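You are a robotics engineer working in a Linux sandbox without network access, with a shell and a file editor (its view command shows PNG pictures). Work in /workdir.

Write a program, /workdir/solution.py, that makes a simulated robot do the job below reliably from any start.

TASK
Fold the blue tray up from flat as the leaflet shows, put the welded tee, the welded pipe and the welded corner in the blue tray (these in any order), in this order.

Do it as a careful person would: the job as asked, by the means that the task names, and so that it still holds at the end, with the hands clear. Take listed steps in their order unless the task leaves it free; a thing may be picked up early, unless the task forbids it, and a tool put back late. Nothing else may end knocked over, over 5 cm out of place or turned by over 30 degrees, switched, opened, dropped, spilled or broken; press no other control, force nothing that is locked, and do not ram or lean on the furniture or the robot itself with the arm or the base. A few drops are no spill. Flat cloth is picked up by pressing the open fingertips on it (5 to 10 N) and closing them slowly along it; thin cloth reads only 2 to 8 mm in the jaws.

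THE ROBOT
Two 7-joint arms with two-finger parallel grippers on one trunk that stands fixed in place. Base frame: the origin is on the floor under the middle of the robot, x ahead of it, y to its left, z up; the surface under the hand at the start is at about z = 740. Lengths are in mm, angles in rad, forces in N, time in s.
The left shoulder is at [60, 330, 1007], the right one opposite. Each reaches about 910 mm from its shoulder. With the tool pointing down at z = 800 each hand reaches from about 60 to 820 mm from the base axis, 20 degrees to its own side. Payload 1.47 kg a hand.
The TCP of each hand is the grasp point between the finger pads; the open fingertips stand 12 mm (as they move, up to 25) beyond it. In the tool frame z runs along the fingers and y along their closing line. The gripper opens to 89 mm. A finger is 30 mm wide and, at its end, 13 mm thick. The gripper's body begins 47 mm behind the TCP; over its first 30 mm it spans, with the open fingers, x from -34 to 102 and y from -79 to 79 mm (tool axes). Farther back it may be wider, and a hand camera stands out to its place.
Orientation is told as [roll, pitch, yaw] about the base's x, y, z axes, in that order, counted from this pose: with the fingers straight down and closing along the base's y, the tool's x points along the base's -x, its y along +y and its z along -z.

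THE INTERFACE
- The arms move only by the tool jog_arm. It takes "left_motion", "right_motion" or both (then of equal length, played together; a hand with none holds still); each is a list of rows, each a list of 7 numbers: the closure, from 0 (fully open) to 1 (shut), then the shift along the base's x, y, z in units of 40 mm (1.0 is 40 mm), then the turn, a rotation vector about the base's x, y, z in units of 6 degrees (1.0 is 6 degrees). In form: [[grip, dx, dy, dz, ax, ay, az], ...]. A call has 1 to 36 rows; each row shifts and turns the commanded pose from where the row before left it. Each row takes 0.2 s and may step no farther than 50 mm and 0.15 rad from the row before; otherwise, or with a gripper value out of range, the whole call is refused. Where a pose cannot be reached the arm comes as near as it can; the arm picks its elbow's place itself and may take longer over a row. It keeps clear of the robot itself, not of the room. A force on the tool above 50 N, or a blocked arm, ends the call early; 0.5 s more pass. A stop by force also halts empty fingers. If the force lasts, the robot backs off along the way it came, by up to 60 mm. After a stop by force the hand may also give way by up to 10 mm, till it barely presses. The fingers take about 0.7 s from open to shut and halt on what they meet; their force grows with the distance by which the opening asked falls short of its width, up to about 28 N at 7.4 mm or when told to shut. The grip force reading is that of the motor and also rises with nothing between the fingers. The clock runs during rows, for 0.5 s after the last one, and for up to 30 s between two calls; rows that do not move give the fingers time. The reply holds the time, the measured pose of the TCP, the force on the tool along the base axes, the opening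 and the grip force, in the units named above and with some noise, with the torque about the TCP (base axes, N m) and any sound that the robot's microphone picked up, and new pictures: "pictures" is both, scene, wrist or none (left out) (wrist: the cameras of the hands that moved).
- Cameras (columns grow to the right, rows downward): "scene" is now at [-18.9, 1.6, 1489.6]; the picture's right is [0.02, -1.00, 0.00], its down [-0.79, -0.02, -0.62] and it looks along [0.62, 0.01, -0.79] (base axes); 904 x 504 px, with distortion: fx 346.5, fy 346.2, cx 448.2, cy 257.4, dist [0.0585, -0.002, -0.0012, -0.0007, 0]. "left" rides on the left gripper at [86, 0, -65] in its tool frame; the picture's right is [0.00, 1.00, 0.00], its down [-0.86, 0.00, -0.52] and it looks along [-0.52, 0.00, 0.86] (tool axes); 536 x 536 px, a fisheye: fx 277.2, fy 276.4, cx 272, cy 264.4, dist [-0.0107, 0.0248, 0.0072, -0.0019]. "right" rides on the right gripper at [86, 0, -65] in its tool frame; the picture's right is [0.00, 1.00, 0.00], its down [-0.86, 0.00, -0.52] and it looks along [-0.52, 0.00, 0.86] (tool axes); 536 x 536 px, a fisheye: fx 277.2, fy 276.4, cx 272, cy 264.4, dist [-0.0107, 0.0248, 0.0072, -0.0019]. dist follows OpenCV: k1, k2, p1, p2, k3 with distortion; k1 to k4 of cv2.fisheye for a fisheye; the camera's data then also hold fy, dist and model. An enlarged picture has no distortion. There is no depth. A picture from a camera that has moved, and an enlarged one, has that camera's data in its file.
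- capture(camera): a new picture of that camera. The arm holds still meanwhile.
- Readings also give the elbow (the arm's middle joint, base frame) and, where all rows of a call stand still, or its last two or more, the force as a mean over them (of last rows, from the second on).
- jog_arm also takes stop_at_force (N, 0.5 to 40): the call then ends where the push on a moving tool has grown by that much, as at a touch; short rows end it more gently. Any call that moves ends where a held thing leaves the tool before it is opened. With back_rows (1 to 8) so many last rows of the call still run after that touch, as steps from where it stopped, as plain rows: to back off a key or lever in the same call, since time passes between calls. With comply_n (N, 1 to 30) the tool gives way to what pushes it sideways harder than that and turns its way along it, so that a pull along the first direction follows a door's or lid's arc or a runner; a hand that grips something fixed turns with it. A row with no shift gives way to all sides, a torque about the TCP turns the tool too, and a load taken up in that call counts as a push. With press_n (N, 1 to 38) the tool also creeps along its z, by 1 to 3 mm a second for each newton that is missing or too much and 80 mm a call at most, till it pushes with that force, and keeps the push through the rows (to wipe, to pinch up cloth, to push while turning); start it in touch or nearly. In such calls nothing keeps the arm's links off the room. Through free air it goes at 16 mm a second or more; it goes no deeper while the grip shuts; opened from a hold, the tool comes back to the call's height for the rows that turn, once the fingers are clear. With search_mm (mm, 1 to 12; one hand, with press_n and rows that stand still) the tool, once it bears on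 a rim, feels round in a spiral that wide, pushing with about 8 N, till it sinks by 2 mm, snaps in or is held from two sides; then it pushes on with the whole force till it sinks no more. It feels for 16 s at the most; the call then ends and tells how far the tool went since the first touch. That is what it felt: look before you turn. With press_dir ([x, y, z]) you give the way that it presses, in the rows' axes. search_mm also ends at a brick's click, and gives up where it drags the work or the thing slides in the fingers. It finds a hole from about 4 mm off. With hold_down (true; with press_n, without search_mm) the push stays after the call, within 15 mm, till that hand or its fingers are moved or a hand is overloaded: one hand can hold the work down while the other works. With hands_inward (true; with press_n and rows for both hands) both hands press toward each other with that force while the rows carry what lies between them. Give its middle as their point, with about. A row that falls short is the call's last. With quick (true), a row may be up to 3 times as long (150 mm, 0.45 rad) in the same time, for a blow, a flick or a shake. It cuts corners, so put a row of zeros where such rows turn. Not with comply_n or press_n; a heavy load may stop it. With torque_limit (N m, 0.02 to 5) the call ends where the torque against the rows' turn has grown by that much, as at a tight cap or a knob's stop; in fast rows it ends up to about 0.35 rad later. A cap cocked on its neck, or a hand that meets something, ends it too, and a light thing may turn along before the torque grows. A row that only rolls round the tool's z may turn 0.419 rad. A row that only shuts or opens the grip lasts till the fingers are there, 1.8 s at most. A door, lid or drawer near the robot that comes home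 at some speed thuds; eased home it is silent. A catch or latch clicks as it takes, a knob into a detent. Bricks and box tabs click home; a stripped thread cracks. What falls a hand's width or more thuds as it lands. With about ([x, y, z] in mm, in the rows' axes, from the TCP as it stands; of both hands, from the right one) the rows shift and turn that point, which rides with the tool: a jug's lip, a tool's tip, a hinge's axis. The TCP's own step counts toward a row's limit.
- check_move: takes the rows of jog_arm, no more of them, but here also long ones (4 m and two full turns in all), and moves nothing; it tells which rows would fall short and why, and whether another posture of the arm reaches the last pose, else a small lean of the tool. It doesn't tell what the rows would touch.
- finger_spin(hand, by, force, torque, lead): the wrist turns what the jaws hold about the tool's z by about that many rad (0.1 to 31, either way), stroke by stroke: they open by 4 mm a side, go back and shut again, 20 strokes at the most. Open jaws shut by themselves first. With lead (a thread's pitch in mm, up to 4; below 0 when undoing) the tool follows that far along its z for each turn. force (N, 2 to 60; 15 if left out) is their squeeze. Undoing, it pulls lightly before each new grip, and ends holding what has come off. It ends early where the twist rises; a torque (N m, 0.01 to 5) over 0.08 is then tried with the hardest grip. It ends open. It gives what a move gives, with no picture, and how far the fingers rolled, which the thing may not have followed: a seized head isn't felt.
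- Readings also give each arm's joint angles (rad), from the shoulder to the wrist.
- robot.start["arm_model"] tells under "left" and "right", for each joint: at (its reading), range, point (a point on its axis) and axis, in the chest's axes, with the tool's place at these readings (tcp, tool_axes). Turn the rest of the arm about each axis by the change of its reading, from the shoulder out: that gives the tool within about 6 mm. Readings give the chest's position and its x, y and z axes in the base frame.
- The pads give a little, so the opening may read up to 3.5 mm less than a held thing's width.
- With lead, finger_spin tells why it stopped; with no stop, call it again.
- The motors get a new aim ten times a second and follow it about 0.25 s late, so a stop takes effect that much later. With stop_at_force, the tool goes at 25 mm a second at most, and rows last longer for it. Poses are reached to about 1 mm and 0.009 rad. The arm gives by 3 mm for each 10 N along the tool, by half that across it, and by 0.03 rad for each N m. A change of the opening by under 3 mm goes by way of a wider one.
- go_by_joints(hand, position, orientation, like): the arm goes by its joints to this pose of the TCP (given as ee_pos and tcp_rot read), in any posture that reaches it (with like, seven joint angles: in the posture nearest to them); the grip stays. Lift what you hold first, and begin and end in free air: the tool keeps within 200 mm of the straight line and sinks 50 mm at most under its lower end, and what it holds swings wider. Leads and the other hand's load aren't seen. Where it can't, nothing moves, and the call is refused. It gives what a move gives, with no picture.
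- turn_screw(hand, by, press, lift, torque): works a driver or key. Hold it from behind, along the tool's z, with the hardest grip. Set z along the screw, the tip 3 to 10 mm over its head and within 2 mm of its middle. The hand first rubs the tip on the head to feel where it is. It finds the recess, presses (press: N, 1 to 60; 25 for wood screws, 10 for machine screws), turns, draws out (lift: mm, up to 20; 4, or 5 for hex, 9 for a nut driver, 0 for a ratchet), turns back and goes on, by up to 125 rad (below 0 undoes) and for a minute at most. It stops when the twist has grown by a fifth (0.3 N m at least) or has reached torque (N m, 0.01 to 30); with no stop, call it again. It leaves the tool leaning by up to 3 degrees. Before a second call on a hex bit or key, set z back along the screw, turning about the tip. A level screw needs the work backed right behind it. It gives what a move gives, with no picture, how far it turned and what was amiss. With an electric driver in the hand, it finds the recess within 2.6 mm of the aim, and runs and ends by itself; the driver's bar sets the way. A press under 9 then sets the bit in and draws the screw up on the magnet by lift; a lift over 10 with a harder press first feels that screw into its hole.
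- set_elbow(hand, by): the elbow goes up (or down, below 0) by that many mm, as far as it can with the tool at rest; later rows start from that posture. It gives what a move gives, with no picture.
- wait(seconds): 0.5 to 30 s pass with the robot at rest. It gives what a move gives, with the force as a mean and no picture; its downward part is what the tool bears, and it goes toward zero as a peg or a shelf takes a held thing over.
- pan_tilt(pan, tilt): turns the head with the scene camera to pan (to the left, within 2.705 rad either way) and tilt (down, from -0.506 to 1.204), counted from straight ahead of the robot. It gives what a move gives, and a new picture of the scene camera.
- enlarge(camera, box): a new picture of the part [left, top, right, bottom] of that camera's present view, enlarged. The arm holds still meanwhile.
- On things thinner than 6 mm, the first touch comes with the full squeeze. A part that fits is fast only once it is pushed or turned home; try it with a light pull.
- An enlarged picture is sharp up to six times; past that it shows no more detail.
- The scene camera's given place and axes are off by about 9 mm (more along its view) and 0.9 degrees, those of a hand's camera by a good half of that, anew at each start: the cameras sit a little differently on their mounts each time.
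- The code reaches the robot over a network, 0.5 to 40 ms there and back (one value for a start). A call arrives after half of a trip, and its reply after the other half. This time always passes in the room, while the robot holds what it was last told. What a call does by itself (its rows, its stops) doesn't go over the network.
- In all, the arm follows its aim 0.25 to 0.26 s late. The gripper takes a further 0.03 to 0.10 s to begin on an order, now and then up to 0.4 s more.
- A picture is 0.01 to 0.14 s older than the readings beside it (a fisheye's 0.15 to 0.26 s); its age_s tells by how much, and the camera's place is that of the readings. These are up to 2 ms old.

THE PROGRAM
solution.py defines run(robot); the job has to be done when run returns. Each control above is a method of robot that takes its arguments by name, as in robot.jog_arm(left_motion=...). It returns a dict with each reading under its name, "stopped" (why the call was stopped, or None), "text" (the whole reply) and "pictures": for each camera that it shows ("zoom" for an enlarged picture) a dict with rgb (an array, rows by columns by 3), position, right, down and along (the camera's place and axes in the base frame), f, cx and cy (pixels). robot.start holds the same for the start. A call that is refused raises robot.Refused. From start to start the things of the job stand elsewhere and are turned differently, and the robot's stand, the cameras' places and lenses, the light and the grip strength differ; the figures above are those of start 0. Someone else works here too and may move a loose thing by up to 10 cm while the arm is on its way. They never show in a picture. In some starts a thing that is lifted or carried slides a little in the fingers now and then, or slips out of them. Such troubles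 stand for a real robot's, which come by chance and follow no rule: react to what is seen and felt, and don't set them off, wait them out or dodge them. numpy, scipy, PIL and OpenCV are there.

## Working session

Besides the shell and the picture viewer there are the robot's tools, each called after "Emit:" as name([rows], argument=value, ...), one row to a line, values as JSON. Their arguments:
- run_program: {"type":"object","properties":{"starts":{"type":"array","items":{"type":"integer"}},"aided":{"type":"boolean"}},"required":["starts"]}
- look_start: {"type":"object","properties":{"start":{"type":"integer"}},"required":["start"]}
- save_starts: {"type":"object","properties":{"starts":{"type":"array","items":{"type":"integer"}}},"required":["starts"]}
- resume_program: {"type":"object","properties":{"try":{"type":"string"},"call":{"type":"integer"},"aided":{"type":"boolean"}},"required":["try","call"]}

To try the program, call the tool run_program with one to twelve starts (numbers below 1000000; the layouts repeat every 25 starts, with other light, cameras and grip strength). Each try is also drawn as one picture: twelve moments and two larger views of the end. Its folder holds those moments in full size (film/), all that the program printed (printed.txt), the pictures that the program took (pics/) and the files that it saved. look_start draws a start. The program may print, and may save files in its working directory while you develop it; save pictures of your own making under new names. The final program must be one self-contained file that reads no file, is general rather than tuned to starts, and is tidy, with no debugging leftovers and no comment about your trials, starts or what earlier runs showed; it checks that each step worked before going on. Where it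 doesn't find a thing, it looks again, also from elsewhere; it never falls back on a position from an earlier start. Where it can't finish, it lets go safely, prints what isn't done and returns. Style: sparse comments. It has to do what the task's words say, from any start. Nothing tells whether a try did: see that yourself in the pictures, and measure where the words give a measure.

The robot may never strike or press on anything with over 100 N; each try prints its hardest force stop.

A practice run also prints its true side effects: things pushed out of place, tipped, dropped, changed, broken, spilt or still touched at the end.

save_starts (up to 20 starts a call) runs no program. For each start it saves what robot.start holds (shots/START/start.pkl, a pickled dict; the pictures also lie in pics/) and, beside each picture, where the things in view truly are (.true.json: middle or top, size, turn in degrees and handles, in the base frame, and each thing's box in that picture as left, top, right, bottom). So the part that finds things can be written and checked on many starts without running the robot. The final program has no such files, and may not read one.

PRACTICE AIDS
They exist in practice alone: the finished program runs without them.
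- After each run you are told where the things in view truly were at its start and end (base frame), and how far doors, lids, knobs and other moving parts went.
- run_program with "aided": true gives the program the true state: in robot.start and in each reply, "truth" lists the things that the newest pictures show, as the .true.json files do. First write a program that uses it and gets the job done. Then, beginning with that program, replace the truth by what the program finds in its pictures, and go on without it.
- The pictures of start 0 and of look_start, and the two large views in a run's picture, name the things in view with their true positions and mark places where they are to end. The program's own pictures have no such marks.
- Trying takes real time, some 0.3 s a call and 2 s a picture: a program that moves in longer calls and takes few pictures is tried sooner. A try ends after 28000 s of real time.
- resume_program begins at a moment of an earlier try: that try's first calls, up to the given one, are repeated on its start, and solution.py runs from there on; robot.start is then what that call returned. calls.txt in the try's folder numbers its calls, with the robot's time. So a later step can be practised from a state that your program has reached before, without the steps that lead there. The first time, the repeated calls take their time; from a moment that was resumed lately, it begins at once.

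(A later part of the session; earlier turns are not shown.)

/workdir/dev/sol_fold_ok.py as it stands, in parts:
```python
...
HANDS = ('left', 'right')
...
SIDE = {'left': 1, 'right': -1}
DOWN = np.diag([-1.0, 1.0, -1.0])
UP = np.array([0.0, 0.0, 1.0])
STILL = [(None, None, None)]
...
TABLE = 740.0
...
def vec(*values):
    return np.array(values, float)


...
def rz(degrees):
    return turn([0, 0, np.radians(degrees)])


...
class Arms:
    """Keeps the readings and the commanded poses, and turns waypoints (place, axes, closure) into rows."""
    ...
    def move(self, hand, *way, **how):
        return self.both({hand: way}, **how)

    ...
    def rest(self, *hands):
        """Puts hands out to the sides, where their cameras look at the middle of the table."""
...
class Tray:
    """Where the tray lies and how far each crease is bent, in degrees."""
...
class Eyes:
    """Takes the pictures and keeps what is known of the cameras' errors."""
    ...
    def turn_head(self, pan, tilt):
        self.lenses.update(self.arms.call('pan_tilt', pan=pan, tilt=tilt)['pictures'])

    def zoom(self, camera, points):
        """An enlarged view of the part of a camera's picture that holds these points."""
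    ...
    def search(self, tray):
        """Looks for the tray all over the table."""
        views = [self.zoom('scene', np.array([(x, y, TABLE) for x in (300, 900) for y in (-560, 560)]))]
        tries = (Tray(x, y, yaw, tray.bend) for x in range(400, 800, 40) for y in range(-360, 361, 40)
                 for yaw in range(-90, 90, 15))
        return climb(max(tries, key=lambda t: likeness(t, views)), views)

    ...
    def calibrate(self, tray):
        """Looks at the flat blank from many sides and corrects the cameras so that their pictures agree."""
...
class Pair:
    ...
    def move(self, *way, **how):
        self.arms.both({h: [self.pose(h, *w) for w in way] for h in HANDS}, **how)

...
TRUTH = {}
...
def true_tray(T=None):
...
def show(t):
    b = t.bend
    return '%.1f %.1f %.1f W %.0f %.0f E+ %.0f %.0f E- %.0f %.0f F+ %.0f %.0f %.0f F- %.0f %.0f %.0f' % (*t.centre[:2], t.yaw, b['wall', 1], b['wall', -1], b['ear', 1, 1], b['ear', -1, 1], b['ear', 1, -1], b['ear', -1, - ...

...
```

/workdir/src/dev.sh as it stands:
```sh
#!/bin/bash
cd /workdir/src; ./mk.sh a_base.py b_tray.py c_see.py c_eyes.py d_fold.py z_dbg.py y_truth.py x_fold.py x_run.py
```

View /workdir/pics/m.png

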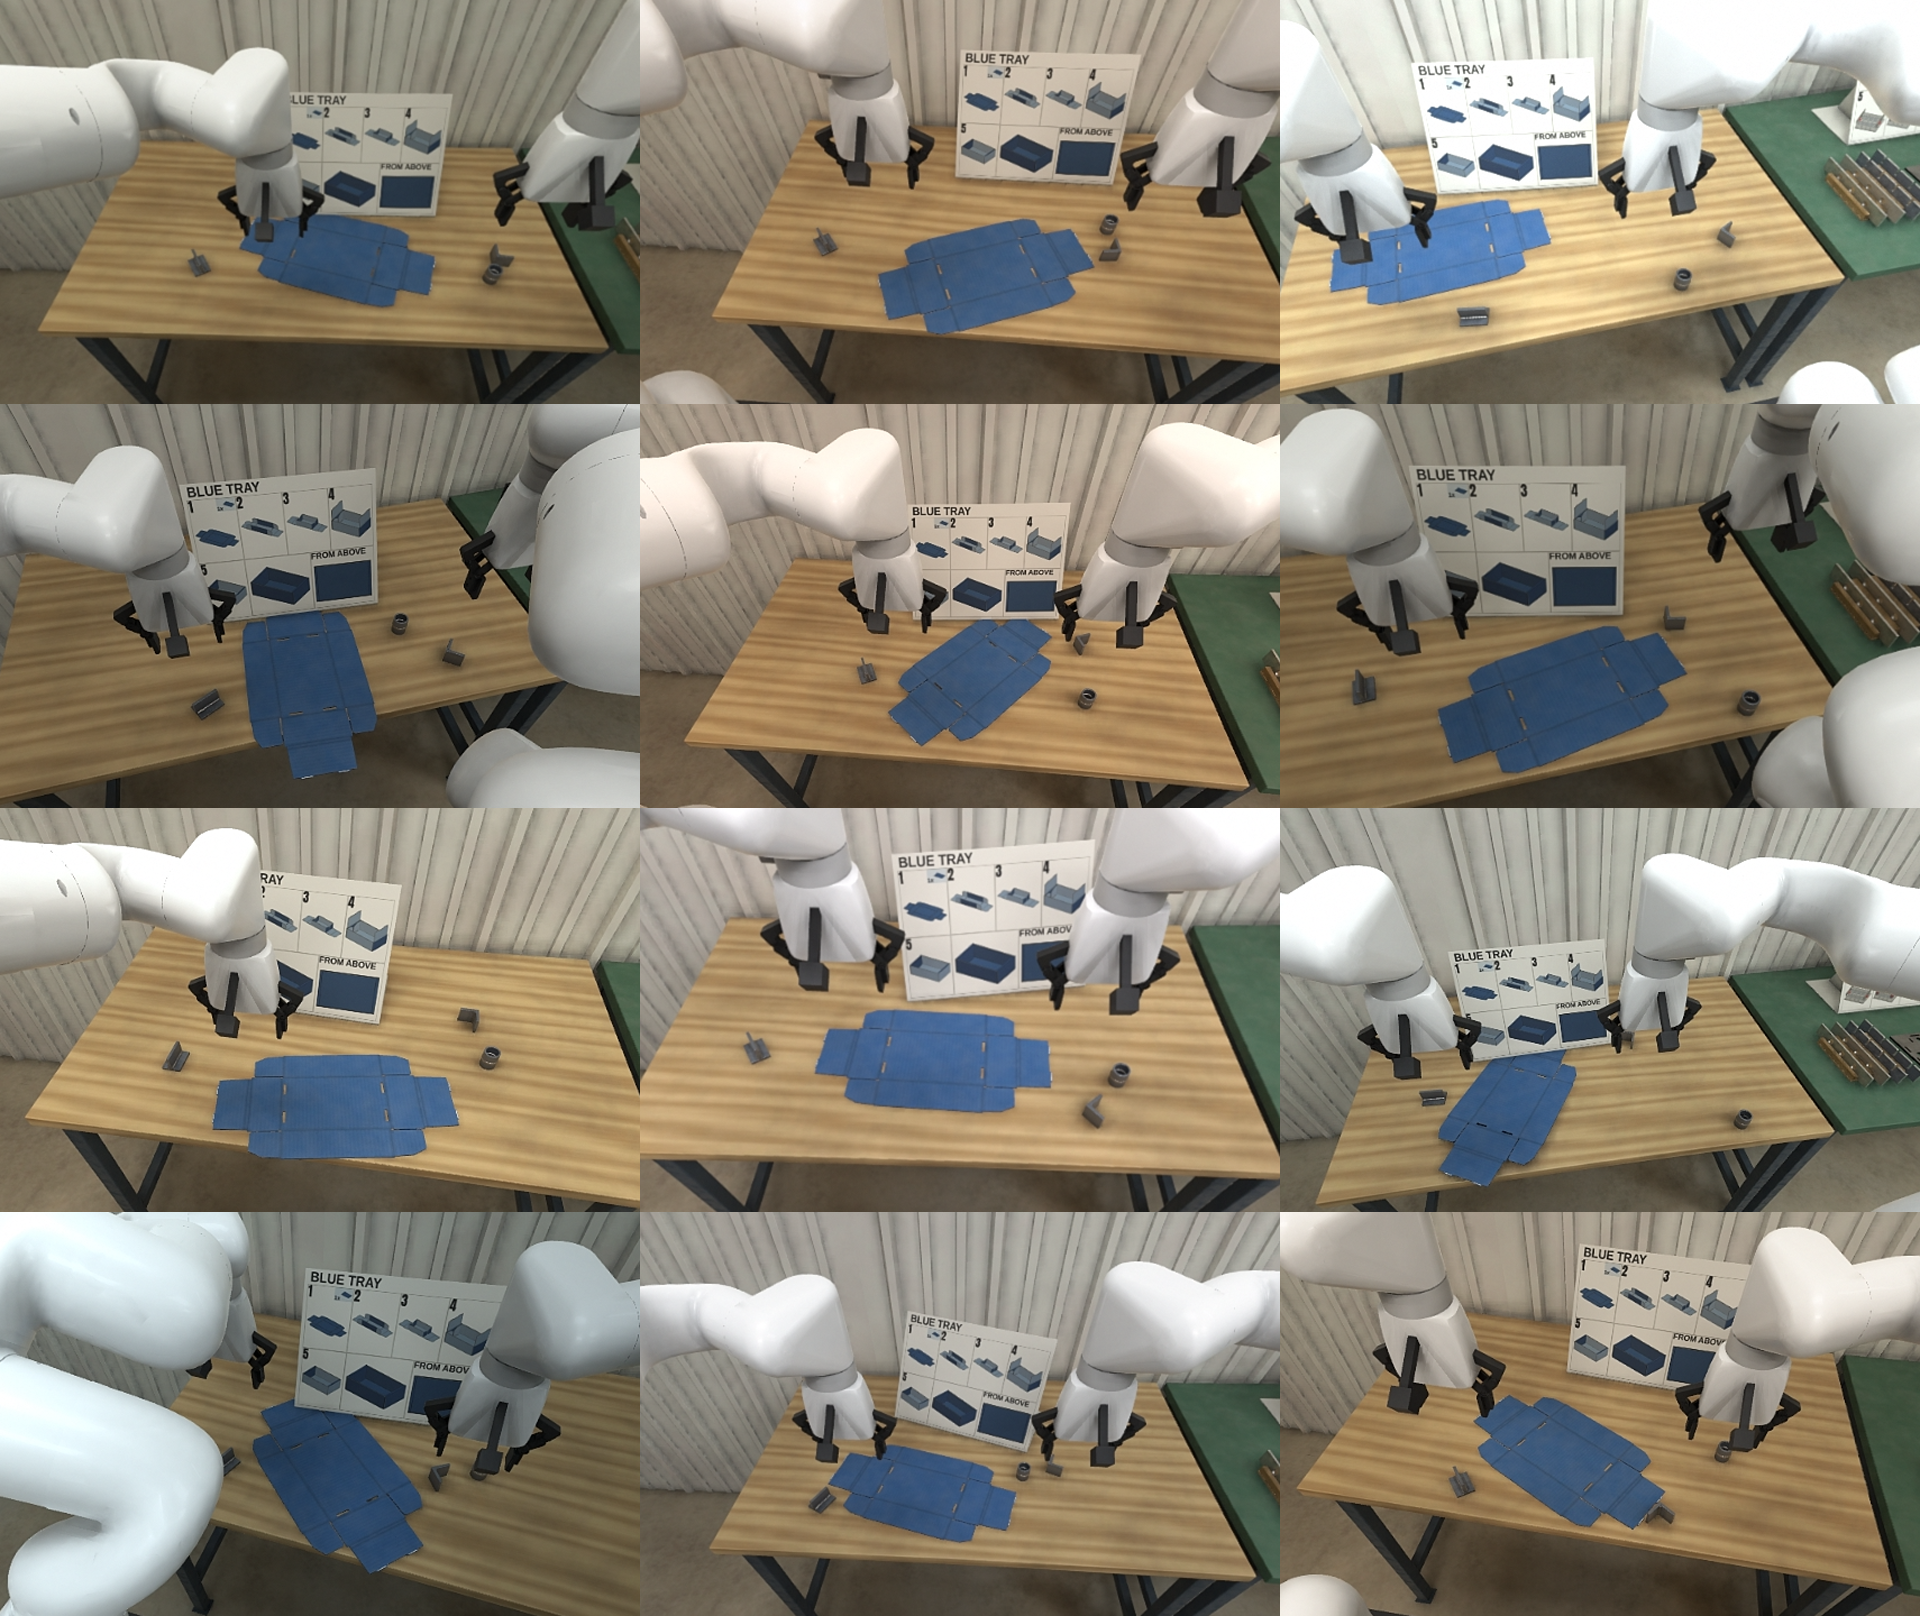

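```bash
cd /workdir/src; cat > x_run.py <<'E'
def run(robot):
    a = Arms(robot); E = Eyes(a)
    a.rest(*HANDS); E.turn_head(0, 0.9); t = E.search(Tray(0, 0, 0)); t = E.calibrate(t)
    print(show(t)); print(show(true_tray()))
    a.state['errors'] = E.errors
    for n in ('welded tee', 'welded pipe', 'welded corner'):
        c = vec(*TRUTH[n]['centre']); pts = c + 50*np.vstack([np.eye(3), -np.eye(3)])
        E.zoom('scene', pts)
        h = 'left' if c[1] > 0 else 'right'; az = np.degrees(np.arctan2(c[1]-330*SIDE[h], c[0]-60))
        r = np.hypot(c[1]-330*SIDE[h], c[0]-60)
        p = vec(*c[:2], TABLE+130) - rz(az) @ vec(max(r-640, 0), 0, 0)
        try:
            a.move(h, (vec(480, 300*SIDE[h], 980), rz(az+20*SIDE[h])@DOWN, 0), (p+UP*60, None, None), (p, None, None), *STILL*2); E.zoom(h, pts)
        except Trouble as x: print(x)
        a.rest(h)
E
./dev.sh
```

```text
(no output)
```

Emit:
run_program(starts=[25,26,27,28,29,30,32,33,34,35,36], aided=true)

```text
start 25: the program ran to its end; ended at 80 s after 42 calls; force stops 0; side effects: none; picture: runs/058_start25/film.png
truly, at the start (base frame, mm): blue tray middle [618.0, -36.0, 743.0], turned 74.0 degrees; welded tee middle [564.0, 298.0, 758.0], turned 31.0 degrees; blue tray inside top [614.0, -35.0, 744.0], turned 74.0 degrees; welded pipe middle [548.0, -401.0, 760.0], turned -156.0 degrees; welded corner middle [609.0, -439.0, 758.0], turned -97.0 degrees; blue tray left inner wall middle [561.0, -237.0, 744.0], turned to -0.0 degrees (shut 90.0, open 0.0); blue tray left wall top middle [571.0, -204.0, 744.0], turned to -0.0 degrees (shut 90.0, open 0.0); blue tray left outer wall middle [580.0, -171.0, 744.0], turned to -0.3 degrees (shut 90.0, open 0.0); blue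 tray left back ear middle [488.0, -139.0, 743.0], turned to -0.0 degrees (shut 90.0, open 0.0); blue tray left front ear middle [675.0, -192.0, 744.0], turned to -0.0 degrees (shut 90.0, open 0.0); blue tray back wall middle [524.0, -9.0, 742.0], turned to 0.0 degrees (shut 90.0, open 0.0); blue tray right back ear middle [562.0, 120.0, 742.0], turned to 0.4 degrees (shut 90.0, open 0.0); blue tray front wall middle [713.0, -62.0, 743.0], turned to 0.3 degrees (shut 90.0, open 0.0); blue tray right outer wall middle [656.0, 99.0, 742.0], turned to 0.2 degrees (shut 90.0, open 0.0); blue tray right wall top middle [666.0, 133.0, 742.0], turned to 0.0 degrees (shut 90.0, open 0.0); leaflet middle [849.0, -95.0, 873.0], turned -89.0 degrees
truly, at the end (base frame, mm): blue tray middle [618.0, -36.0, 743.0], turned 74.0 degrees; welded tee middle [564.0, 298.0, 758.0], turned 31.0 degrees; blue tray inside top [614.0, -35.0, 744.0], turned 74.0 degrees; welded pipe middle [548.0, -401.0, 760.0], turned -156.0 degrees; welded corner middle [609.0, -439.0, 758.0], turned -97.0 degrees; blue tray left inner wall middle [561.0, -237.0, 744.0], turned to -0.0 degrees (shut 90.0, open 0.0); blue tray left wall top middle [571.0, -204.0, 744.0], turned to -0.0 degrees (shut 90.0, open 0.0); long apron middle [604.0, -751.0, 767.0], turned 0.0 degrees; blue tray left outer wall middle [580.0, -171.0, 744.0], turned to -0.3 degrees (shut 90.0, open 0.0); blue tray left back ear middle [488.0, -139.0, 743.0], turned to -0.0 degrees (shut 90.0, open 0.0); blue tray left front ear middle [675.0, -192.0, 744.0], turned to -0.0 degrees (shut 90.0, open 0.0); long apron middle [604.0, -797.0, 767.0], turned 0.0 degrees; blue tray right back ear middle [562.0, 120.0, 742.0], turned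 to 0.4 degrees (shut 90.0, open 0.0)
truly, parts that move: blue tray left inner wall turns from 90 (shut) to 0 (open) degrees: -0 at the start, -0 to -0 on the way, -0 at the end; blue tray left wall top turns from 90 (shut) to 0 (open) degrees: -0 at the start, -0 to -0 on the way, -0 at the end; blue tray left outer wall turns from 90 (shut) to 0 (open) degrees: -0.3 at the start, -0.3 to -0.3 on the way, -0.3 at the end; blue tray left back ear turns from 90 (shut) to 0 (open) degrees: -0 at the start, -0 to -0 on the way, -0 at the end; blue tray left front ear turns from 90 (shut) to 0 (open) degrees: -0 at the start, -0 to -0 on the way, -0 at the end; blue tray back wall turns from 90 (shut) to 0 (open) degrees: 0 at the start, 0 to 0 on the way, 0 at the end; blue tray right back ear turns from 90 (shut) to 0 (open) degrees: 0.4 at the start, 0.4 to 0.4 on the way, 0.4 at the end; blue tray front wall turns from 90 (shut) to 0 (open) degrees: 0.3 at the start, 0.3 to 0.3 on the way, 0.3 at the end
618.9 -34.6 -15.7 W 1 1 E+ -16 -1 E- 2 2 F+ -0 0 -1 F- 2 0 -1
618.0 -36.0 -16.0 W 0 0 E+ 2 0 E- -0 -0 F+ 0 0 0 F- -0 -0 -0

start 26: the program ran to its end; ended at 74 s after 41 calls; force stops 0; side effects: none; picture: runs/058_start26/film.png
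truly, at the start (base frame, mm): blue tray middle [490.0, -21.0, 741.0], turned 111.0 degrees; welded tee middle [536.0, 366.0, 758.0], turned -142.0 degrees; blue tray inside top [486.0, -22.0, 743.0], turned 111.0 degrees; welded pipe middle [636.0, -309.0, 760.0], turned 87.0 degrees; welded corner middle [560.0, -297.0, 758.0], turned 6.0 degrees; blue tray left back ear middle [448.0, -181.0, 741.0], turned to 0.0 degrees (shut 90.0, open 0.0); blue tray right outer wall middle [439.0, 110.0, 741.0], turned to 0.0 degrees (shut 90.0, open 0.0); blue tray right wall top middle [427.0, 142.0, 741.0], turned to 0.0 degrees (shut 90.0, open 0.0); blue tray right inner wall middle [414.0, 174.0, 741.0], turned to 0.0 degrees (shut 90.0, open 0.0); blue tray right front ear middle [531.0, 140.0, 741.0], turned to 0.0 degrees (shut 90.0, open 0.0); blue tray right back ear middle [351.0, 70.0, 741.0], turned to 0.0 degrees (shut 90.0, open 0.0); blue tray left outer wall middle [540.0, -151.0, 741.0], turned to 0.0 degrees (shut 90.0, open 0.0); blue tray left wall top middle [553.0, -184.0, 741.0], turned to 0.0 degrees (shut 90.0, open 0.0); blue tray back wall middle [398.0, -56.0, 741.0], turned to 0.0 degrees (shut 90.0, open 0.0); blue tray left inner wall middle [565.0, -216.0, 741.0], turned to 0.0 degrees (shut 90.0, open 0.0); blue tray front wall middle [581.0, 15.0, 741.0], turned to 0.0 degrees (shut 90.0, open 0.0)
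truly, at the end (base frame, mm): blue tray middle [490.0, -21.0, 741.0], turned 111.0 degrees; welded tee middle [536.0, 366.0, 758.0], turned -142.0 degrees; blue tray inside top [486.0, -22.0, 743.0], turned 111.0 degrees; welded pipe middle [636.0, -309.0, 760.0], turned 87.0 degrees; welded corner middle [560.0, -297.0, 758.0], turned 6.0 degrees; blue tray left inner wall middle [565.0, -216.0, 741.0], turned to 0.0 degrees (shut 90.0, open 0.0); blue tray left back ear middle [448.0, -181.0, 741.0], turned to 0.0 degrees (shut 90.0, open 0.0); blue tray right inner wall middle [414.0, 174.0, 741.0], turned to 0.0 degrees (shut 90.0, open 0.0); blue tray left wall top middle [553.0, -184.0, 741.0], turned to 0.0 degrees (shut 90.0, open 0.0); blue tray right wall top middle [427.0, 142.0, 741.0], turned to 0.0 degrees (shut 90.0, open 0.0); blue tray left outer wall middle [540.0, -151.0, 741.0], turned to 0.0 degrees (shut 90.0, open 0.0); blue tray right front ear middle [531.0, 140.0, 741.0], turned to 0.0 degrees (shut 90.0, open 0.0); long apron middle [554.0, -801.0, 767.0], turned 0.0 degrees; blue tray right outer wall middle [439.0, 110.0, 741.0], turned to 0.0 degrees (shut 90.0, open 0.0)
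truly, parts that move: blue tray left back ear turns from 90 (shut) to 0 (open) degrees: 0 at the start, 0 to 0 on the way, 0 at the end; blue tray right outer wall turns from 90 (shut) to 0 (open) degrees: 0 at the start, 0 to 0 on the way, 0 at the end; blue tray right wall top turns from 90 (shut) to 0 (open) degrees: 0 at the start, 0 to 0 on the way, 0 at the end; blue tray right inner wall turns from 90 (shut) to 0 (open) degrees: 0 at the start, 0 to 0 on the way, 0 at the end; blue tray right front ear turns from 90 (shut) to 0 (open) degrees: 0 at the start, 0 to 0 on the way, 0 at the end; blue tray right back ear turns from 90 (shut) to 0 (open) degrees: 0 at the start, 0 to 0 on the way, 0 at the end; blue tray left outer wall turns from 90 (shut) to 0 (open) degrees: 0 at the start, 0 to 0 on the way, 0 at the end; blue tray left wall top turns from 90 (shut) to 0 (open) degrees: 0 at the start, 0 to 0 on the way, 0 at the end
491.2 -20.5 21.1 W 0 0 E+ 0 0 E- 0 0 F+ 1 -0 -0 F- 0 2 -2
490.0 -21.0 21.0 W 0 0 E+ 0 0 E- 0 0 F+ 0 0 0 F- 0 0 0

start 27: the program crashed; ended at 37 s after 19 calls; force stops 0; side effects: none; picture: runs/058_start27/film.png
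truly, at the start (base frame, mm): blue tray middle [664.0, 166.0, 741.0], turned -86.0 degrees; welded tee middle [454.0, 110.0, 758.0], turned 80.0 degrees; blue tray inside top [668.0, 166.0, 743.0], turned -86.0 degrees; welded pipe middle [439.0, -338.0, 760.0], turned -121.0 degrees; welded corner middle [540.0, -497.0, 758.0], turned -152.0 degrees; blue tray front wall middle [566.0, 158.0, 741.0], turned to 0.0 degrees (shut 90.0, open 0.0); blue tray left front ear middle [557.0, 293.0, 741.0], turned to 0.0 degrees (shut 90.0, open 0.0); blue tray right front ear middle [578.0, 24.0, 741.0], turned to 0.0 degrees (shut 90.0, open 0.0); blue tray left outer wall middle [653.0, 305.0, 741.0], turned to 0.0 degrees (shut 90.0, open 0.0); blue tray left wall top middle [651.0, 340.0, 741.0], turned to 0.0 degrees (shut 90.0, open 0.0); blue tray left inner wall middle [648.0, 374.0, 741.0], turned to 0.0 degrees (shut 90.0, open 0.0); blue tray right outer wall middle [675.0, 26.0, 741.0], turned to 0.0 degrees (shut 90.0, open 0.0); blue tray right inner wall middle [680.0, -43.0, 741.0], turned to 0.0 degrees (shut 90.0, open 0.0); blue tray right wall top middle [677.0, -9.0, 741.0], turned to 0.0 degrees (shut 90.0, open 0.0)
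truly, at the end (base frame, mm): blue tray middle [664.0, 166.0, 741.0], turned -86.0 degrees; welded tee middle [454.0, 110.0, 758.0], turned 80.0 degrees; blue tray inside top [668.0, 166.0, 743.0], turned -86.0 degrees; welded pipe middle [439.0, -338.0, 760.0], turned -121.0 degrees; welded corner middle [540.0, -497.0, 758.0], turned -152.0 degrees; blue tray front wall middle [566.0, 158.0, 741.0], turned to 0.0 degrees (shut 90.0, open 0.0); blue tray left front ear middle [557.0, 293.0, 741.0], turned to 0.0 degrees (shut 90.0, open 0.0); blue tray left outer wall middle [653.0, 305.0, 741.0], turned to 0.0 degrees (shut 90.0, open 0.0); blue tray right front ear middle [578.0, 24.0, 741.0], turned to 0.0 degrees (shut 90.0, open 0.0); blue tray left wall top middle [651.0, 340.0, 741.0], turned to 0.0 degrees (shut 90.0, open 0.0); blue tray left inner wall middle [648.0, 374.0, 741.0], turned to 0.0 degrees (shut 90.0, open 0.0); blue tray right outer wall middle [675.0, 26.0, 741.0], turned to 0.0 degrees (shut 90.0, open 0.0); blue tray back wall middle [762.0, 173.0, 741.0], turned to 0.0 degrees (shut 90.0, open 0.0); blue tray left back ear middle [750.0, 307.0, 741.0], turned to 0.0 degrees (shut 90.0, open 0.0); blue tray right wall top middle [677.0, -9.0, 741.0], turned to 0.0 degrees (shut 90.0, open 0.0); blue tray right inner wall middle [680.0, -43.0, 741.0], turned to 0.0 degrees (shut 90.0, open 0.0)
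truly, parts that move: blue tray front wall turns from 90 (shut) to 0 (open) degrees: 0 at the start, 0 to 0 on the way, 0 at the end; blue tray left front ear turns from 90 (shut) to 0 (open) degrees: 0 at the start, 0 to 0 on the way, 0 at the end; blue tray right front ear turns from 90 (shut) to 0 (open) degrees: 0 at the start, 0 to 0 on the way, 0 at the end; blue tray left outer wall turns from 90 (shut) to 0 (open) degrees: 0 at the start, 0 to 0 on the way, 0 at the end; blue tray left wall top turns from 90 (shut) to 0 (open) degrees: 0 at the start, 0 to 0 on the way, 0 at the end; blue tray left inner wall turns from 90 (shut) to 0 (open) degrees: 0 at the start, 0 to 0 on the way, 0 at the end; blue tray right outer wall turns from 90 (shut) to 0 (open) degrees: 0 at the start, 0 to 0 on the way, 0 at the end; blue tray right inner wall turns from 90 (shut) to 0 (open) degrees: 0 at the start, 0 to 0 on the way, 0 at the end
  > 19 right hand out of reach, approached as far as the arm can: row 3 (row 3: the arm is stretched; short by 8.0 mm and 0.105 rad)
Traceback (most recent call last):
  File "solution.py", line 902, in run
    a.rest(*HANDS); E.turn_head(0, 0.9); t = E.search(Tray(0, 0, 0)); t = E.calibrate(t)
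                                                                          ~~~~~~~~~~~^^^
  File "solution.py", line 496, in calibrate
    self.arms.move(hand, (middle + rz(yaw) @ vec(-80, 0, 220), rz(yaw) @ DOWN, 0), *STILL * 2)
    ~~~~~~~~~~~~~~^^^^^^^^^^^^^^^^^^^^^^^^^^^^^^^^^^^^^^^^^^^^^^^^^^^^^^^^^^^^^^^^^^^^^^^^^^^^
  File "solution.py", line 863, in _mv2
    if h not in WATCH or not TRUTH: return _mv(s, h, *way, **kw)
                                           ~~~^^^^^^^^^^^^^^^^^^
  File "solution.py", line 155, in move
    return self.both({hand: way}, **how)
           ~~~~~~~~~^^^^^^^^^^^^^^^^^^^^
  File "solution.py", line 832, in _both2
    return _both(s,ways,step,swing,**kw)
  File "solution.py", line 148, in both
    raise Trouble(stopped)
<run_path>.Trouble: out of reach

start 28: the program crashed; ended at 28 s after 13 calls; force stops 0; side effects: none; picture: runs/058_start28/film.png
truly, at the start (base frame, mm): blue tray middle [519.0, -134.0, 742.0], turned -4.0 degrees; welded tee middle [482.0, 81.0, 758.0], turned -62.0 degrees; blue tray inside top [520.0, -130.0, 743.0], turned -4.0 degrees; welded pipe middle [589.0, -378.0, 760.0], turned -43.0 degrees; welded corner middle [481.0, -468.0, 758.0], turned -128.0 degrees; blue tray left back ear middle [391.0, -28.0, 742.0], turned to 0.1 degrees (shut 90.0, open 0.0); blue tray back wall middle [526.0, -36.0, 741.0], turned to -0.0 degrees (shut 90.0, open 0.0); blue tray left outer wall middle [380.0, -124.0, 742.0], turned to -0.2 degrees (shut 90.0, open 0.0); blue tray left wall top middle [345.0, -122.0, 741.0], turned to -0.1 degrees (shut 90.0, open 0.0); blue tray right back ear middle [661.0, -46.0, 742.0], turned to 0.7 degrees (shut 90.0, open 0.0); blue tray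 left inner wall middle [311.0, -119.0, 741.0], turned to -0.1 degrees (shut 90.0, open 0.0); blue tray front wall middle [513.0, -232.0, 742.0], turned to 0.1 degrees (shut 90.0, open 0.0); blue tray right outer wall middle [659.0, -143.0, 743.0], turned to 2.0 degrees (shut 90.0, open 0.0); blue tray left front ear middle [378.0, -221.0, 742.0], turned to -0.1 degrees (shut 90.0, open 0.0); blue tray right wall top middle [694.0, -146.0, 744.0], turned to 0.1 degrees (shut 90.0, open 0.0); blue tray right front ear middle [647.0, -240.0, 742.0], turned to 0.1 degrees (shut 90.0, open 0.0)
truly, at the end (base frame, mm): blue tray middle [519.0, -134.0, 742.0], turned -4.0 degrees; welded tee middle [482.0, 81.0, 758.0], turned -62.0 degrees; blue tray inside top [520.0, -130.0, 743.0], turned -4.0 degrees; welded pipe middle [589.0, -378.0, 760.0], turned -43.0 degrees; welded corner middle [481.0, -468.0, 758.0], turned -128.0 degrees; blue tray front wall middle [513.0, -232.0, 741.0], turned to -0.0 degrees (shut 90.0, open 0.0); blue tray right front ear middle [647.0, -239.0, 741.0], turned to 0.1 degrees (shut 90.0, open 0.0); blue tray right outer wall middle [659.0, -143.0, 743.0], turned to 1.9 degrees (shut 90.0, open 0.0); blue tray back wall middle [526.0, -36.0, 742.0], turned to 0.1 degrees (shut 90.0, open 0.0); blue tray left front ear middle [378.0, -221.0, 741.0], turned to -0.0 degrees (shut 90.0, open 0.0); blue tray left outer wall middle [380.0, -124.0, 741.0], turned to -0.2 degrees (shut 90.0, open 0.0); blue tray right wall top middle [694.0, -146.0, 744.0], turned to 0.1 degrees (shut 90.0, open 0.0); blue tray left wall top middle [345.0, -122.0, 741.0], turned to -0.1 degrees (shut 90.0, open 0.0); blue tray right back ear middle [661.0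, -46.0, 742.0], turned to 0.8 degrees (shut 90.0, open 0.0); leaflet middle [792.0, -156.0, 873.0], turned -94.0 degrees; blue tray left back ear middle [392.0, -28.0, 742.0], turned to 0.0 degrees (shut 90.0, open 0.0)
truly, parts that move: blue tray left back ear turns from 90 (shut) to 0 (open) degrees: 0.1 at the start, 0 to 0.1 on the way, 0 at the end; blue tray back wall turns from 90 (shut) to 0 (open) degrees: -0 at the start, -0 to 0.1 on the way, 0.1 at the end; blue tray left outer wall turns from 90 (shut) to 0 (open) degrees: -0.2 at the start, -0.2 to -0.1 on the way, -0.2 at the end; blue tray left wall top turns from 90 (shut) to 0 (open) degrees: -0.1 at the start, -0.1 to -0.1 on the way, -0.1 at the end; blue tray right back ear turns from 90 (shut) to 0 (open) degrees: 0.7 at the start, 0.7 to 0.8 on the way, 0.8 at the end; blue tray left inner wall turns from 90 (shut) to 0 (open) degrees: -0.1 at the start, -0.1 to -0.1 on the way, -0.1 at the end; blue tray front wall turns from 90 (shut) to 0 (open) degrees: 0.1 at the start, 0 to 0.1 on the way, -0 at the end; blue tray right outer wall turns from 90 (shut) to 0 (open) degrees: 2 at the start, 1.9 to 2 on the way, 1.9 at the end
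  > 13 left hand out of reach, approached as far as the arm can: row 11 (row 11: the arm is stretched; short by 5.0 mm and 0.052 rad)
Traceback (most recent call last):
  File "solution.py", line 902, in run
    a.rest(*HANDS); E.turn_head(0, 0.9); t = E.search(Tray(0, 0, 0)); t = E.calibrate(t)
                                                                          ~~~~~~~~~~~^^^
  File "solution.py", line 496, in calibrate
    self.arms.move(hand, (middle + rz(yaw) @ vec(-80, 0, 220), rz(yaw) @ DOWN, 0), *STILL * 2)
    ~~~~~~~~~~~~~~^^^^^^^^^^^^^^^^^^^^^^^^^^^^^^^^^^^^^^^^^^^^^^^^^^^^^^^^^^^^^^^^^^^^^^^^^^^^
  File "solution.py", line 863, in _mv2
    if h not in WATCH or not TRUTH: return _mv(s, h, *way, **kw)
                                           ~~~^^^^^^^^^^^^^^^^^^
  File "solution.py", line 155, in move
    return self.both({hand: way}, **how)
           ~~~~~~~~~^^^^^^^^^^^^^^^^^^^^
  File "solution.py", line 832, in _both2
    return _both(s,ways,step,swing,**kw)
  File "solution.py", line 148, in both
    raise Trouble(stopped)
<run_path>.Trouble: out of reach

start 29: the program ran to its end; ended at 77 s after 41 calls; force stops 0; side effects: none; picture: runs/058_start29/film.png
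truly, at the start (base frame, mm): blue tray middle [575.0, 10.0, 743.0], turned 139.0 degrees; welded tee middle [548.0, 291.0, 758.0], turned 26.0 degrees; blue tray inside top [573.0, 7.0, 745.0], turned 139.0 degrees; welded pipe middle [502.0, -254.0, 760.0], turned 11.0 degrees; welded corner middle [681.0, -272.0, 758.0], turned -160.0 degrees; blue tray right inner wall middle [417.0, 147.0, 743.0], turned to 0.2 degrees (shut 90.0, open 0.0); blue tray right wall top middle [443.0, 125.0, 743.0], turned to 0.0 degrees (shut 90.0, open 0.0); blue tray right outer wall middle [470.0, 102.0, 743.0], turned to -0.1 degrees (shut 90.0, open 0.0); blue tray right front ear middle [537.0, 172.0, 745.0], turned to -0.1 degrees (shut 90.0, open 0.0); blue tray back wall middle [511.0, -64.0, 741.0], turned to 1.3 degrees (shut 90.0, open 0.0); blue tray right back ear middle [410.0, 26.0, 742.0], turned to 0.0 degrees (shut 90.0, open 0.0); blue tray left back ear middle [614.0, -151.0, 742.0], turned to 0.4 degrees (shut 90.0, open 0.0); blue tray front wall middle [640.0, 84.0, 745.0], turned to -0.3 degrees (shut 90.0, open 0.0); blue tray left outer wall middle [681.0, -82.0, 744.0], turned to 1.2 degrees (shut 90.0, open 0.0); blue tray left wall top middle [707.0, -105.0, 744.0], turned to 0.1 degrees (shut 90.0, open 0.0)
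truly, at the end (base frame, mm): blue tray middle [574.0, -41.0, 743.0], turned 153.0 degrees; welded tee middle [548.0, 291.0, 758.0], turned 26.0 degrees; blue tray inside top [572.0, -45.0, 744.0], turned 153.0 degrees; welded pipe middle [502.0, -254.0, 760.0], turned 11.0 degrees; welded corner middle [681.0, -272.0, 758.0], turned -160.0 degrees; long apron middle [554.0, -701.0, 767.0], turned 0.0 degrees; long apron middle [554.0, -747.0, 767.0], turned 0.0 degrees; long rib middle [554.0, -793.0, 767.0], turned 0.0 degrees; blue tray back wall middle [530.0, -129.0, 741.0], turned to 1.4 degrees (shut 90.0, open 0.0); blue tray left back ear middle [651.0, -188.0, 741.0], turned to 0.5 degrees (shut 90.0, open 0.0); blue tray right front ear middle [496.0, 105.0, 745.0], turned to -0.1 degrees (shut 90.0, open 0.0)
truly, parts that move: blue tray right inner wall turns from 90 (shut) to 0 (open) degrees: 0.2 at the start, -0.1 to 0.2 on the way, 0.1 at the end; blue tray right wall top turns from 90 (shut) to 0 (open) degrees: 0 at the start, -0.4 to 0 on the way, -0.1 at the end; blue tray right outer wall turns from 90 (shut) to 0 (open) degrees: -0.1 at the start, -0.3 to 0.2 on the way, -0 at the end; blue tray right front ear turns from 90 (shut) to 0 (open) degrees: -0.1 at the start, -0.1 to -0.1 on the way, -0.1 at the end; blue tray back wall turns from 90 (shut) to 0 (open) degrees: 1.3 at the start, 1.3 to 1.5 on the way, 1.4 at the end; blue tray right back ear turns from 90 (shut) to 0 (open) degrees: 0 at the start, 0 to 0.4 on the way, 0.1 at the end; blue tray left back ear turns from 90 (shut) to 0 (open) degrees: 0.4 at the start, 0.4 to 0.8 on the way, 0.5 at the end; blue tray front wall turns from 90 (shut) to 0 (open) degrees: -0.3 at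 the start, -0.5 to 0.1 on the way, -0.1 at the end
575.9 -5.0 53.2 W 2 2 E+ 1 -1 E- 2 1 F+ -1 -2 4 F- 4 6 -10
574.0 -19.0 57.0 W -0 1 E+ -0 0 E- 1 1 F+ -0 -0 0 F- 1 -0 -0

start 30: the program ran to its end; ended at 78 s after 41 calls; force stops 0; side effects: none; picture: runs/058_start30/film.png
truly, at the start (base frame, mm): blue tray middle [489.0, -87.0, 741.0], turned 101.0 degrees; welded tee middle [577.0, 295.0, 758.0], turned 6.0 degrees; blue tray inside top [485.0, -88.0, 743.0], turned 101.0 degrees; welded pipe middle [373.0, -415.0, 760.0], turned -38.0 degrees; welded corner middle [615.0, -352.0, 758.0], turned -101.0 degrees; blue tray left inner wall middle [530.0, -292.0, 741.0], turned to 0.0 degrees (shut 90.0, open 0.0); blue tray left wall top middle [523.0, -258.0, 741.0], turned to 0.0 degrees (shut 90.0, open 0.0); blue tray left back ear middle [421.0, -238.0, 741.0], turned to 0.0 degrees (shut 90.0, open 0.0); blue tray right inner wall middle [447.0, 118.0, 741.0], turned to 0.0 degrees (shut 90.0, open 0.0); blue tray right wall top middle [454.0, 84.0, 741.0], turned to 0.0 degrees (shut 90.0, open 0.0); blue tray right outer wall middle [461.0, 50.0, 741.0], turned to 0.0 degrees (shut 90.0, open 0.0); blue tray left outer wall middle [516.0, -224.0, 741.0], turned to 0.0 degrees (shut 90.0, open 0.0); blue tray right front ear middle [557.0, 64.0, 741.0], turned to 0.0 degrees (shut 90.0, open 0.0); blue tray right back ear middle [367.0, 26.0, 741.0], turned to 0.0 degrees (shut 90.0, open 0.0); blue tray left front ear middle [610.0, -200.0, 741.0], turned to 0.0 degrees (shut 90.0, open 0.0); blue tray back wall middle [392.0, -106.0, 741.0], turned to 0.0 degrees (shut 90.0, open 0.0)
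truly, at the end (base frame, mm): blue tray middle [489.0, -87.0, 741.0], turned 101.0 degrees; welded tee middle [577.0, 295.0, 758.0], turned 6.0 degrees; blue tray inside top [485.0, -88.0, 743.0], turned 101.0 degrees; welded pipe middle [373.0, -415.0, 760.0], turned -38.0 degrees; welded corner middle [615.0, -352.0, 758.0], turned -101.0 degrees; blue tray left inner wall middle [530.0, -292.0, 741.0], turned to 0.0 degrees (shut 90.0, open 0.0); blue tray left wall top middle [523.0, -258.0, 741.0], turned to 0.0 degrees (shut 90.0, open 0.0); blue tray left back ear middle [421.0, -238.0, 741.0], turned to 0.0 degrees (shut 90.0, open 0.0); blue tray left outer wall middle [516.0, -224.0, 741.0], turned to 0.0 degrees (shut 90.0, open 0.0); long apron middle [554.0, -751.0, 767.0], turned 0.0 degrees; blue tray left front ear middle [610.0, -200.0, 741.0], turned to 0.0 degrees (shut 90.0, open 0.0); long apron middle [554.0, -797.0, 767.0], turned 0.0 degrees; blue tray right inner wall middle [447.0, 118.0, 741.0], turned to 0.0 degrees (shut 90.0, open 0.0); blue tray back wall middle [392.0, -106.0, 741.0], turned to 0.0 degrees (shut 90.0, open 0.0)
truly, parts that move: blue tray left inner wall turns from 90 (shut) to 0 (open) degrees: 0 at the start, 0 to 0 on the way, 0 at the end; blue tray left wall top turns from 90 (shut) to 0 (open) degrees: 0 at the start, 0 to 0 on the way, 0 at the end; blue tray left back ear turns from 90 (shut) to 0 (open) degrees: 0 at the start, 0 to 0 on the way, 0 at the end; blue tray right inner wall turns from 90 (shut) to 0 (open) degrees: 0 at the start, 0 to 0 on the way, 0 at the end; blue tray right wall top turns from 90 (shut) to 0 (open) degrees: 0 at the start, 0 to 0 on the way, 0 at the end; blue tray right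 outer wall turns from 90 (shut) to 0 (open) degrees: 0 at the start, 0 to 0 on the way, 0 at the end; blue tray left outer wall turns from 90 (shut) to 0 (open) degrees: 0 at the start, 0 to 0 on the way, 0 at the end; blue tray right front ear turns from 90 (shut) to 0 (open) degrees: 0 at the start, 0 to 0 on the way, 0 at the end
489.8 -86.2 11.4 W -0 0 E+ 0 0 E- -0 -0 F+ 0 3 -2 F- 0 3 -3
489.0 -87.0 11.0 W 0 0 E+ 0 0 E- 0 0 F+ 0 0 0 F- 0 0 0

start 32: the program crashed; ended at 37 s after 19 calls; force stops 0; side effects: none; picture: runs/058_start32/film.png
truly, at the start (base frame, mm): blue tray middle [565.0, 71.0, 741.0], turned -92.0 degrees; welded tee middle [566.0, 444.0, 758.0], turned -146.0 degrees; blue tray inside top [569.0, 71.0, 743.0], turned -92.0 degrees; welded pipe middle [515.0, -297.0, 760.0], turned 98.0 degrees; welded corner middle [431.0, -246.0, 758.0], turned -140.0 degrees; blue tray left front ear middle [474.0, 210.0, 741.0], turned to 0.0 degrees (shut 90.0, open 0.0); blue tray front wall middle [467.0, 75.0, 741.0], turned to 0.0 degrees (shut 90.0, open 0.0); blue tray left outer wall middle [571.0, 211.0, 741.0], turned to 0.0 degrees (shut 90.0, open 0.0); blue tray left wall top middle [572.0, 246.0, 741.0], turned to 0.0 degrees (shut 90.0, open 0.0); blue tray left inner wall middle [573.0, 280.0, 741.0], turned to 0.0 degrees (shut 90.0, open 0.0); blue tray right front ear middle [463.0, -60.0, 741.0], turned to 0.0 degrees (shut 90.0, open 0.0); blue tray left back ear middle [667.0, 202.0, 741.0], turned to 0.0 degrees (shut 90.0, open 0.0); blue tray right wall top middle [558.0, -104.0, 741.0], turned to 0.0 degrees (shut 90.0, open 0.0); blue tray right inner wall middle [556.0, -138.0, 741.0], turned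 to 0.0 degrees (shut 90.0, open 0.0); blue tray right outer wall middle [559.0, -69.0, 741.0], turned to 0.0 degrees (shut 90.0, open 0.0); blue tray back wall middle [663.0, 67.0, 741.0], turned to 0.0 degrees (shut 90.0, open 0.0)
truly, at the end (base frame, mm): blue tray middle [565.0, 71.0, 741.0], turned -92.0 degrees; welded tee middle [566.0, 444.0, 758.0], turned -146.0 degrees; blue tray inside top [569.0, 71.0, 743.0], turned -92.0 degrees; welded pipe middle [515.0, -297.0, 760.0], turned 98.0 degrees; welded corner middle [431.0, -246.0, 758.0], turned -140.0 degrees; blue tray left outer wall middle [571.0, 211.0, 741.0], turned to 0.0 degrees (shut 90.0, open 0.0); blue tray left wall top middle [572.0, 246.0, 741.0], turned to 0.0 degrees (shut 90.0, open 0.0); blue tray left front ear middle [474.0, 210.0, 741.0], turned to 0.0 degrees (shut 90.0, open 0.0); blue tray left back ear middle [667.0, 202.0, 741.0], turned to 0.0 degrees (shut 90.0, open 0.0); blue tray front wall middle [467.0, 75.0, 741.0], turned to 0.0 degrees (shut 90.0, open 0.0); blue tray back wall middle [663.0, 67.0, 741.0], turned to 0.0 degrees (shut 90.0, open 0.0); blue tray left inner wall middle [573.0, 280.0, 741.0], turned to 0.0 degrees (shut 90.0, open 0.0); blue tray right outer wall middle [559.0, -69.0, 741.0], turned to 0.0 degrees (shut 90.0, open 0.0); blue tray right front ear middle [463.0, -60.0, 741.0], turned to 0.0 degrees (shut 90.0, open 0.0); blue tray right back ear middle [656.0, -68.0, 741.0], turned to 0.0 degrees (shut 90.0, open 0.0); blue tray right wall top middle [558.0, -104.0, 741.0], turned to 0.0 degrees (shut 90.0, open 0.0)
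truly, parts that move: blue tray left front ear turns from 90 (shut) to 0 (open) degrees: 0 at the start, 0 to 0 on the way, 0 at the end; blue tray front wall turns from 90 (shut) to 0 (open) degrees: 0 at the start, 0 to 0 on the way, 0 at the end; blue tray left outer wall turns from 90 (shut) to 0 (open) degrees: 0 at the start, 0 to 0 on the way, 0 at the end; blue tray left wall top turns from 90 (shut) to 0 (open) degrees: 0 at the start, 0 to 0 on the way, 0 at the end; blue tray left inner wall turns from 90 (shut) to 0 (open) degrees: 0 at the start, 0 to 0 on the way, 0 at the end; blue tray right front ear turns from 90 (shut) to 0 (open) degrees: 0 at the start, 0 to 0 on the way, 0 at the end; blue tray left back ear turns from 90 (shut) to 0 (open) degrees: 0 at the start, 0 to 0 on the way, 0 at the end; blue tray right wall top turns from 90 (shut) to 0 (open) degrees: 0 at the start, 0 to 0 on the way, 0 at the end
  > 19 right hand out of reach, approached as far as the arm can: row 12 (row 12: the arm is stretched; short by 12.0 mm and 0.14 rad)
Traceback (most recent call last):
  File "solution.py", line 902, in run
    a.rest(*HANDS); E.turn_head(0, 0.9); t = E.search(Tray(0, 0, 0)); t = E.calibrate(t)
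                                                                          ~~~~~~~~~~~^^^
  File "solution.py", line 496, in calibrate
    self.arms.move(hand, (middle + rz(yaw) @ vec(-80, 0, 220), rz(yaw) @ DOWN, 0), *STILL * 2)
    ~~~~~~~~~~~~~~^^^^^^^^^^^^^^^^^^^^^^^^^^^^^^^^^^^^^^^^^^^^^^^^^^^^^^^^^^^^^^^^^^^^^^^^^^^^
  File "solution.py", line 863, in _mv2
    if h not in WATCH or not TRUTH: return _mv(s, h, *way, **kw)
                                           ~~~^^^^^^^^^^^^^^^^^^
  File "solution.py", line 155, in move
    return self.both({hand: way}, **how)
           ~~~~~~~~~^^^^^^^^^^^^^^^^^^^^
  File "solution.py", line 832, in _both2
    return _both(s,ways,step,swing,**kw)
  File "solution.py", line 148, in both
    raise Trouble(stopped)
<run_path>.Trouble: out of reach

start 33: the program crashed; ended at 37 s after 19 calls; force stops 0; side effects: none; picture: runs/058_start33/film.png
truly, at the start (base frame, mm): blue tray middle [591.0, 92.0, 747.0], turned 152.0 degrees; welded tee middle [625.0, 297.0, 758.0], turned -92.0 degrees; blue tray inside top [589.0, 89.0, 748.0], turned 152.0 degrees; welded pipe middle [433.0, -477.0, 760.0], turned 106.0 degrees; welded corner middle [765.0, -255.0, 758.0], turned 69.0 degrees; blue tray right inner wall middle [405.0, 189.0, 753.0], turned to -0.0 degrees (shut 90.0, open 0.0); blue tray right wall top middle [436.0, 173.0, 753.0], turned to -0.1 degrees (shut 90.0, open 0.0); blue tray right back ear middle [426.0, 69.0, 751.0], turned to 0.1 degrees (shut 90.0, open 0.0); blue tray right outer wall middle [467.0, 157.0, 752.0], turned to -0.5 degrees (shut 90.0, open 0.0); blue tray right front ear middle [516.0, 241.0, 752.0], turned to -0.2 degrees (shut 90.0, open 0.0); blue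 tray back wall middle [545.0, 5.0, 746.0], turned to 0.6 degrees (shut 90.0, open 0.0); blue tray front wall middle [636.0, 179.0, 747.0], turned to -1.6 degrees (shut 90.0, open 0.0); blue tray left back ear middle [665.0, -56.0, 742.0], turned to 1.8 degrees (shut 90.0, open 0.0)
truly, at the end (base frame, mm): blue tray middle [555.0, 86.0, 747.0], turned 152.0 degrees; welded tee middle [625.0, 297.0, 758.0], turned -92.0 degrees; blue tray inside top [553.0, 82.0, 748.0], turned 152.0 degrees; welded pipe middle [433.0, -477.0, 760.0], turned 106.0 degrees; welded corner middle [765.0, -255.0, 758.0], turned 69.0 degrees; blue tray front wall middle [601.0, 173.0, 747.0], turned to -1.4 degrees (shut 90.0, open 0.0); blue tray right front ear middle [481.0, 234.0, 752.0], turned to -0.2 degrees (shut 90.0, open 0.0); blue tray right outer wall middle [431.0, 151.0, 752.0], turned to -0.6 degrees (shut 90.0, open 0.0); blue tray right wall top middle [400.0, 167.0, 753.0], turned to -0.2 degrees (shut 90.0, open 0.0); blue tray back wall middle [509.0, -1.0, 746.0], turned to 0.6 degrees (shut 90.0, open 0.0); blue tray left front ear middle [719.0, 109.0, 743.0], turned to 2.5 degrees (shut 90.0, open 0.0); blue tray left outer wall middle [679.0, 21.0, 743.0], turned to 3.3 degrees (shut 90.0, open 0.0); blue tray right back ear middle [391.0, 63.0, 751.0], turned to 0.1 degrees (shut 90.0, open 0.0); blue tray right inner wall middle [370.0, 183.0, 754.0], turned to -0.0 degrees (shut 90.0, open 0.0); blue tray left wall top middle [710.0, 5.0, 744.0], turned to 0.0 degrees (shut 90.0, open 0.0); blue tray left back ear middle [629.0, -62.0, 742.0], turned to 2.0 degrees (shut 90.0, open 0.0)
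truly, parts that move: blue tray right inner wall turns from 90 (shut) to 0 (open) degrees: -0 at the start, -0 to -0 on the way, -0 at the end; blue tray right wall top turns from 90 (shut) to 0 (open) degrees: -0.1 at the start, -0.2 to -0.1 on the way, -0.2 at the end; blue tray right back ear turns from 90 (shut) to 0 (open) degrees: 0.1 at the start, 0.1 to 0.1 on the way, 0.1 at the end; blue tray right outer wall turns from 90 (shut) to 0 (open) degrees: -0.5 at the start, -0.8 to -0.2 on the way, -0.6 at the end; blue tray right front ear turns from 90 (shut) to 0 (open) degrees: -0.2 at the start, -0.2 to -0.2 on the way, -0.2 at the end; blue tray back wall turns from 90 (shut) to 0 (open) degrees: 0.6 at the start, 0.5 to 0.6 on the way, 0.6 at the end; blue tray front wall turns from 90 (shut) to 0 (open) degrees: -1.6 at the start, -1.8 to -1.3 on the way, -1.4 at the end; blue tray left back ear turns from 90 (shut) to 0 (open) degrees: 1.8 at the start, 1.5 to 2 on the way, 2 at the end
  > 19 right hand out of reach, approached as far as the arm can: row 11 (row 11: the arm is stretched; short by 7.0 mm and 0.087 rad)
Traceback (most recent call last):
  File "solution.py", line 902, in run
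    a.rest(*HANDS); E.turn_head(0, 0.9); t = E.search(Tray(0, 0, 0)); t = E.calibrate(t)
                                                                          ~~~~~~~~~~~^^^
  File "solution.py", line 496, in calibrate
    self.arms.move(hand, (middle + rz(yaw) @ vec(-80, 0, 220), rz(yaw) @ DOWN, 0), *STILL * 2)
    ~~~~~~~~~~~~~~^^^^^^^^^^^^^^^^^^^^^^^^^^^^^^^^^^^^^^^^^^^^^^^^^^^^^^^^^^^^^^^^^^^^^^^^^^^^
  File "solution.py", line 863, in _mv2
    if h not in WATCH or not TRUTH: return _mv(s, h, *way, **kw)
                                           ~~~^^^^^^^^^^^^^^^^^^
  File "solution.py", line 155, in move
    return self.both({hand: way}, **how)
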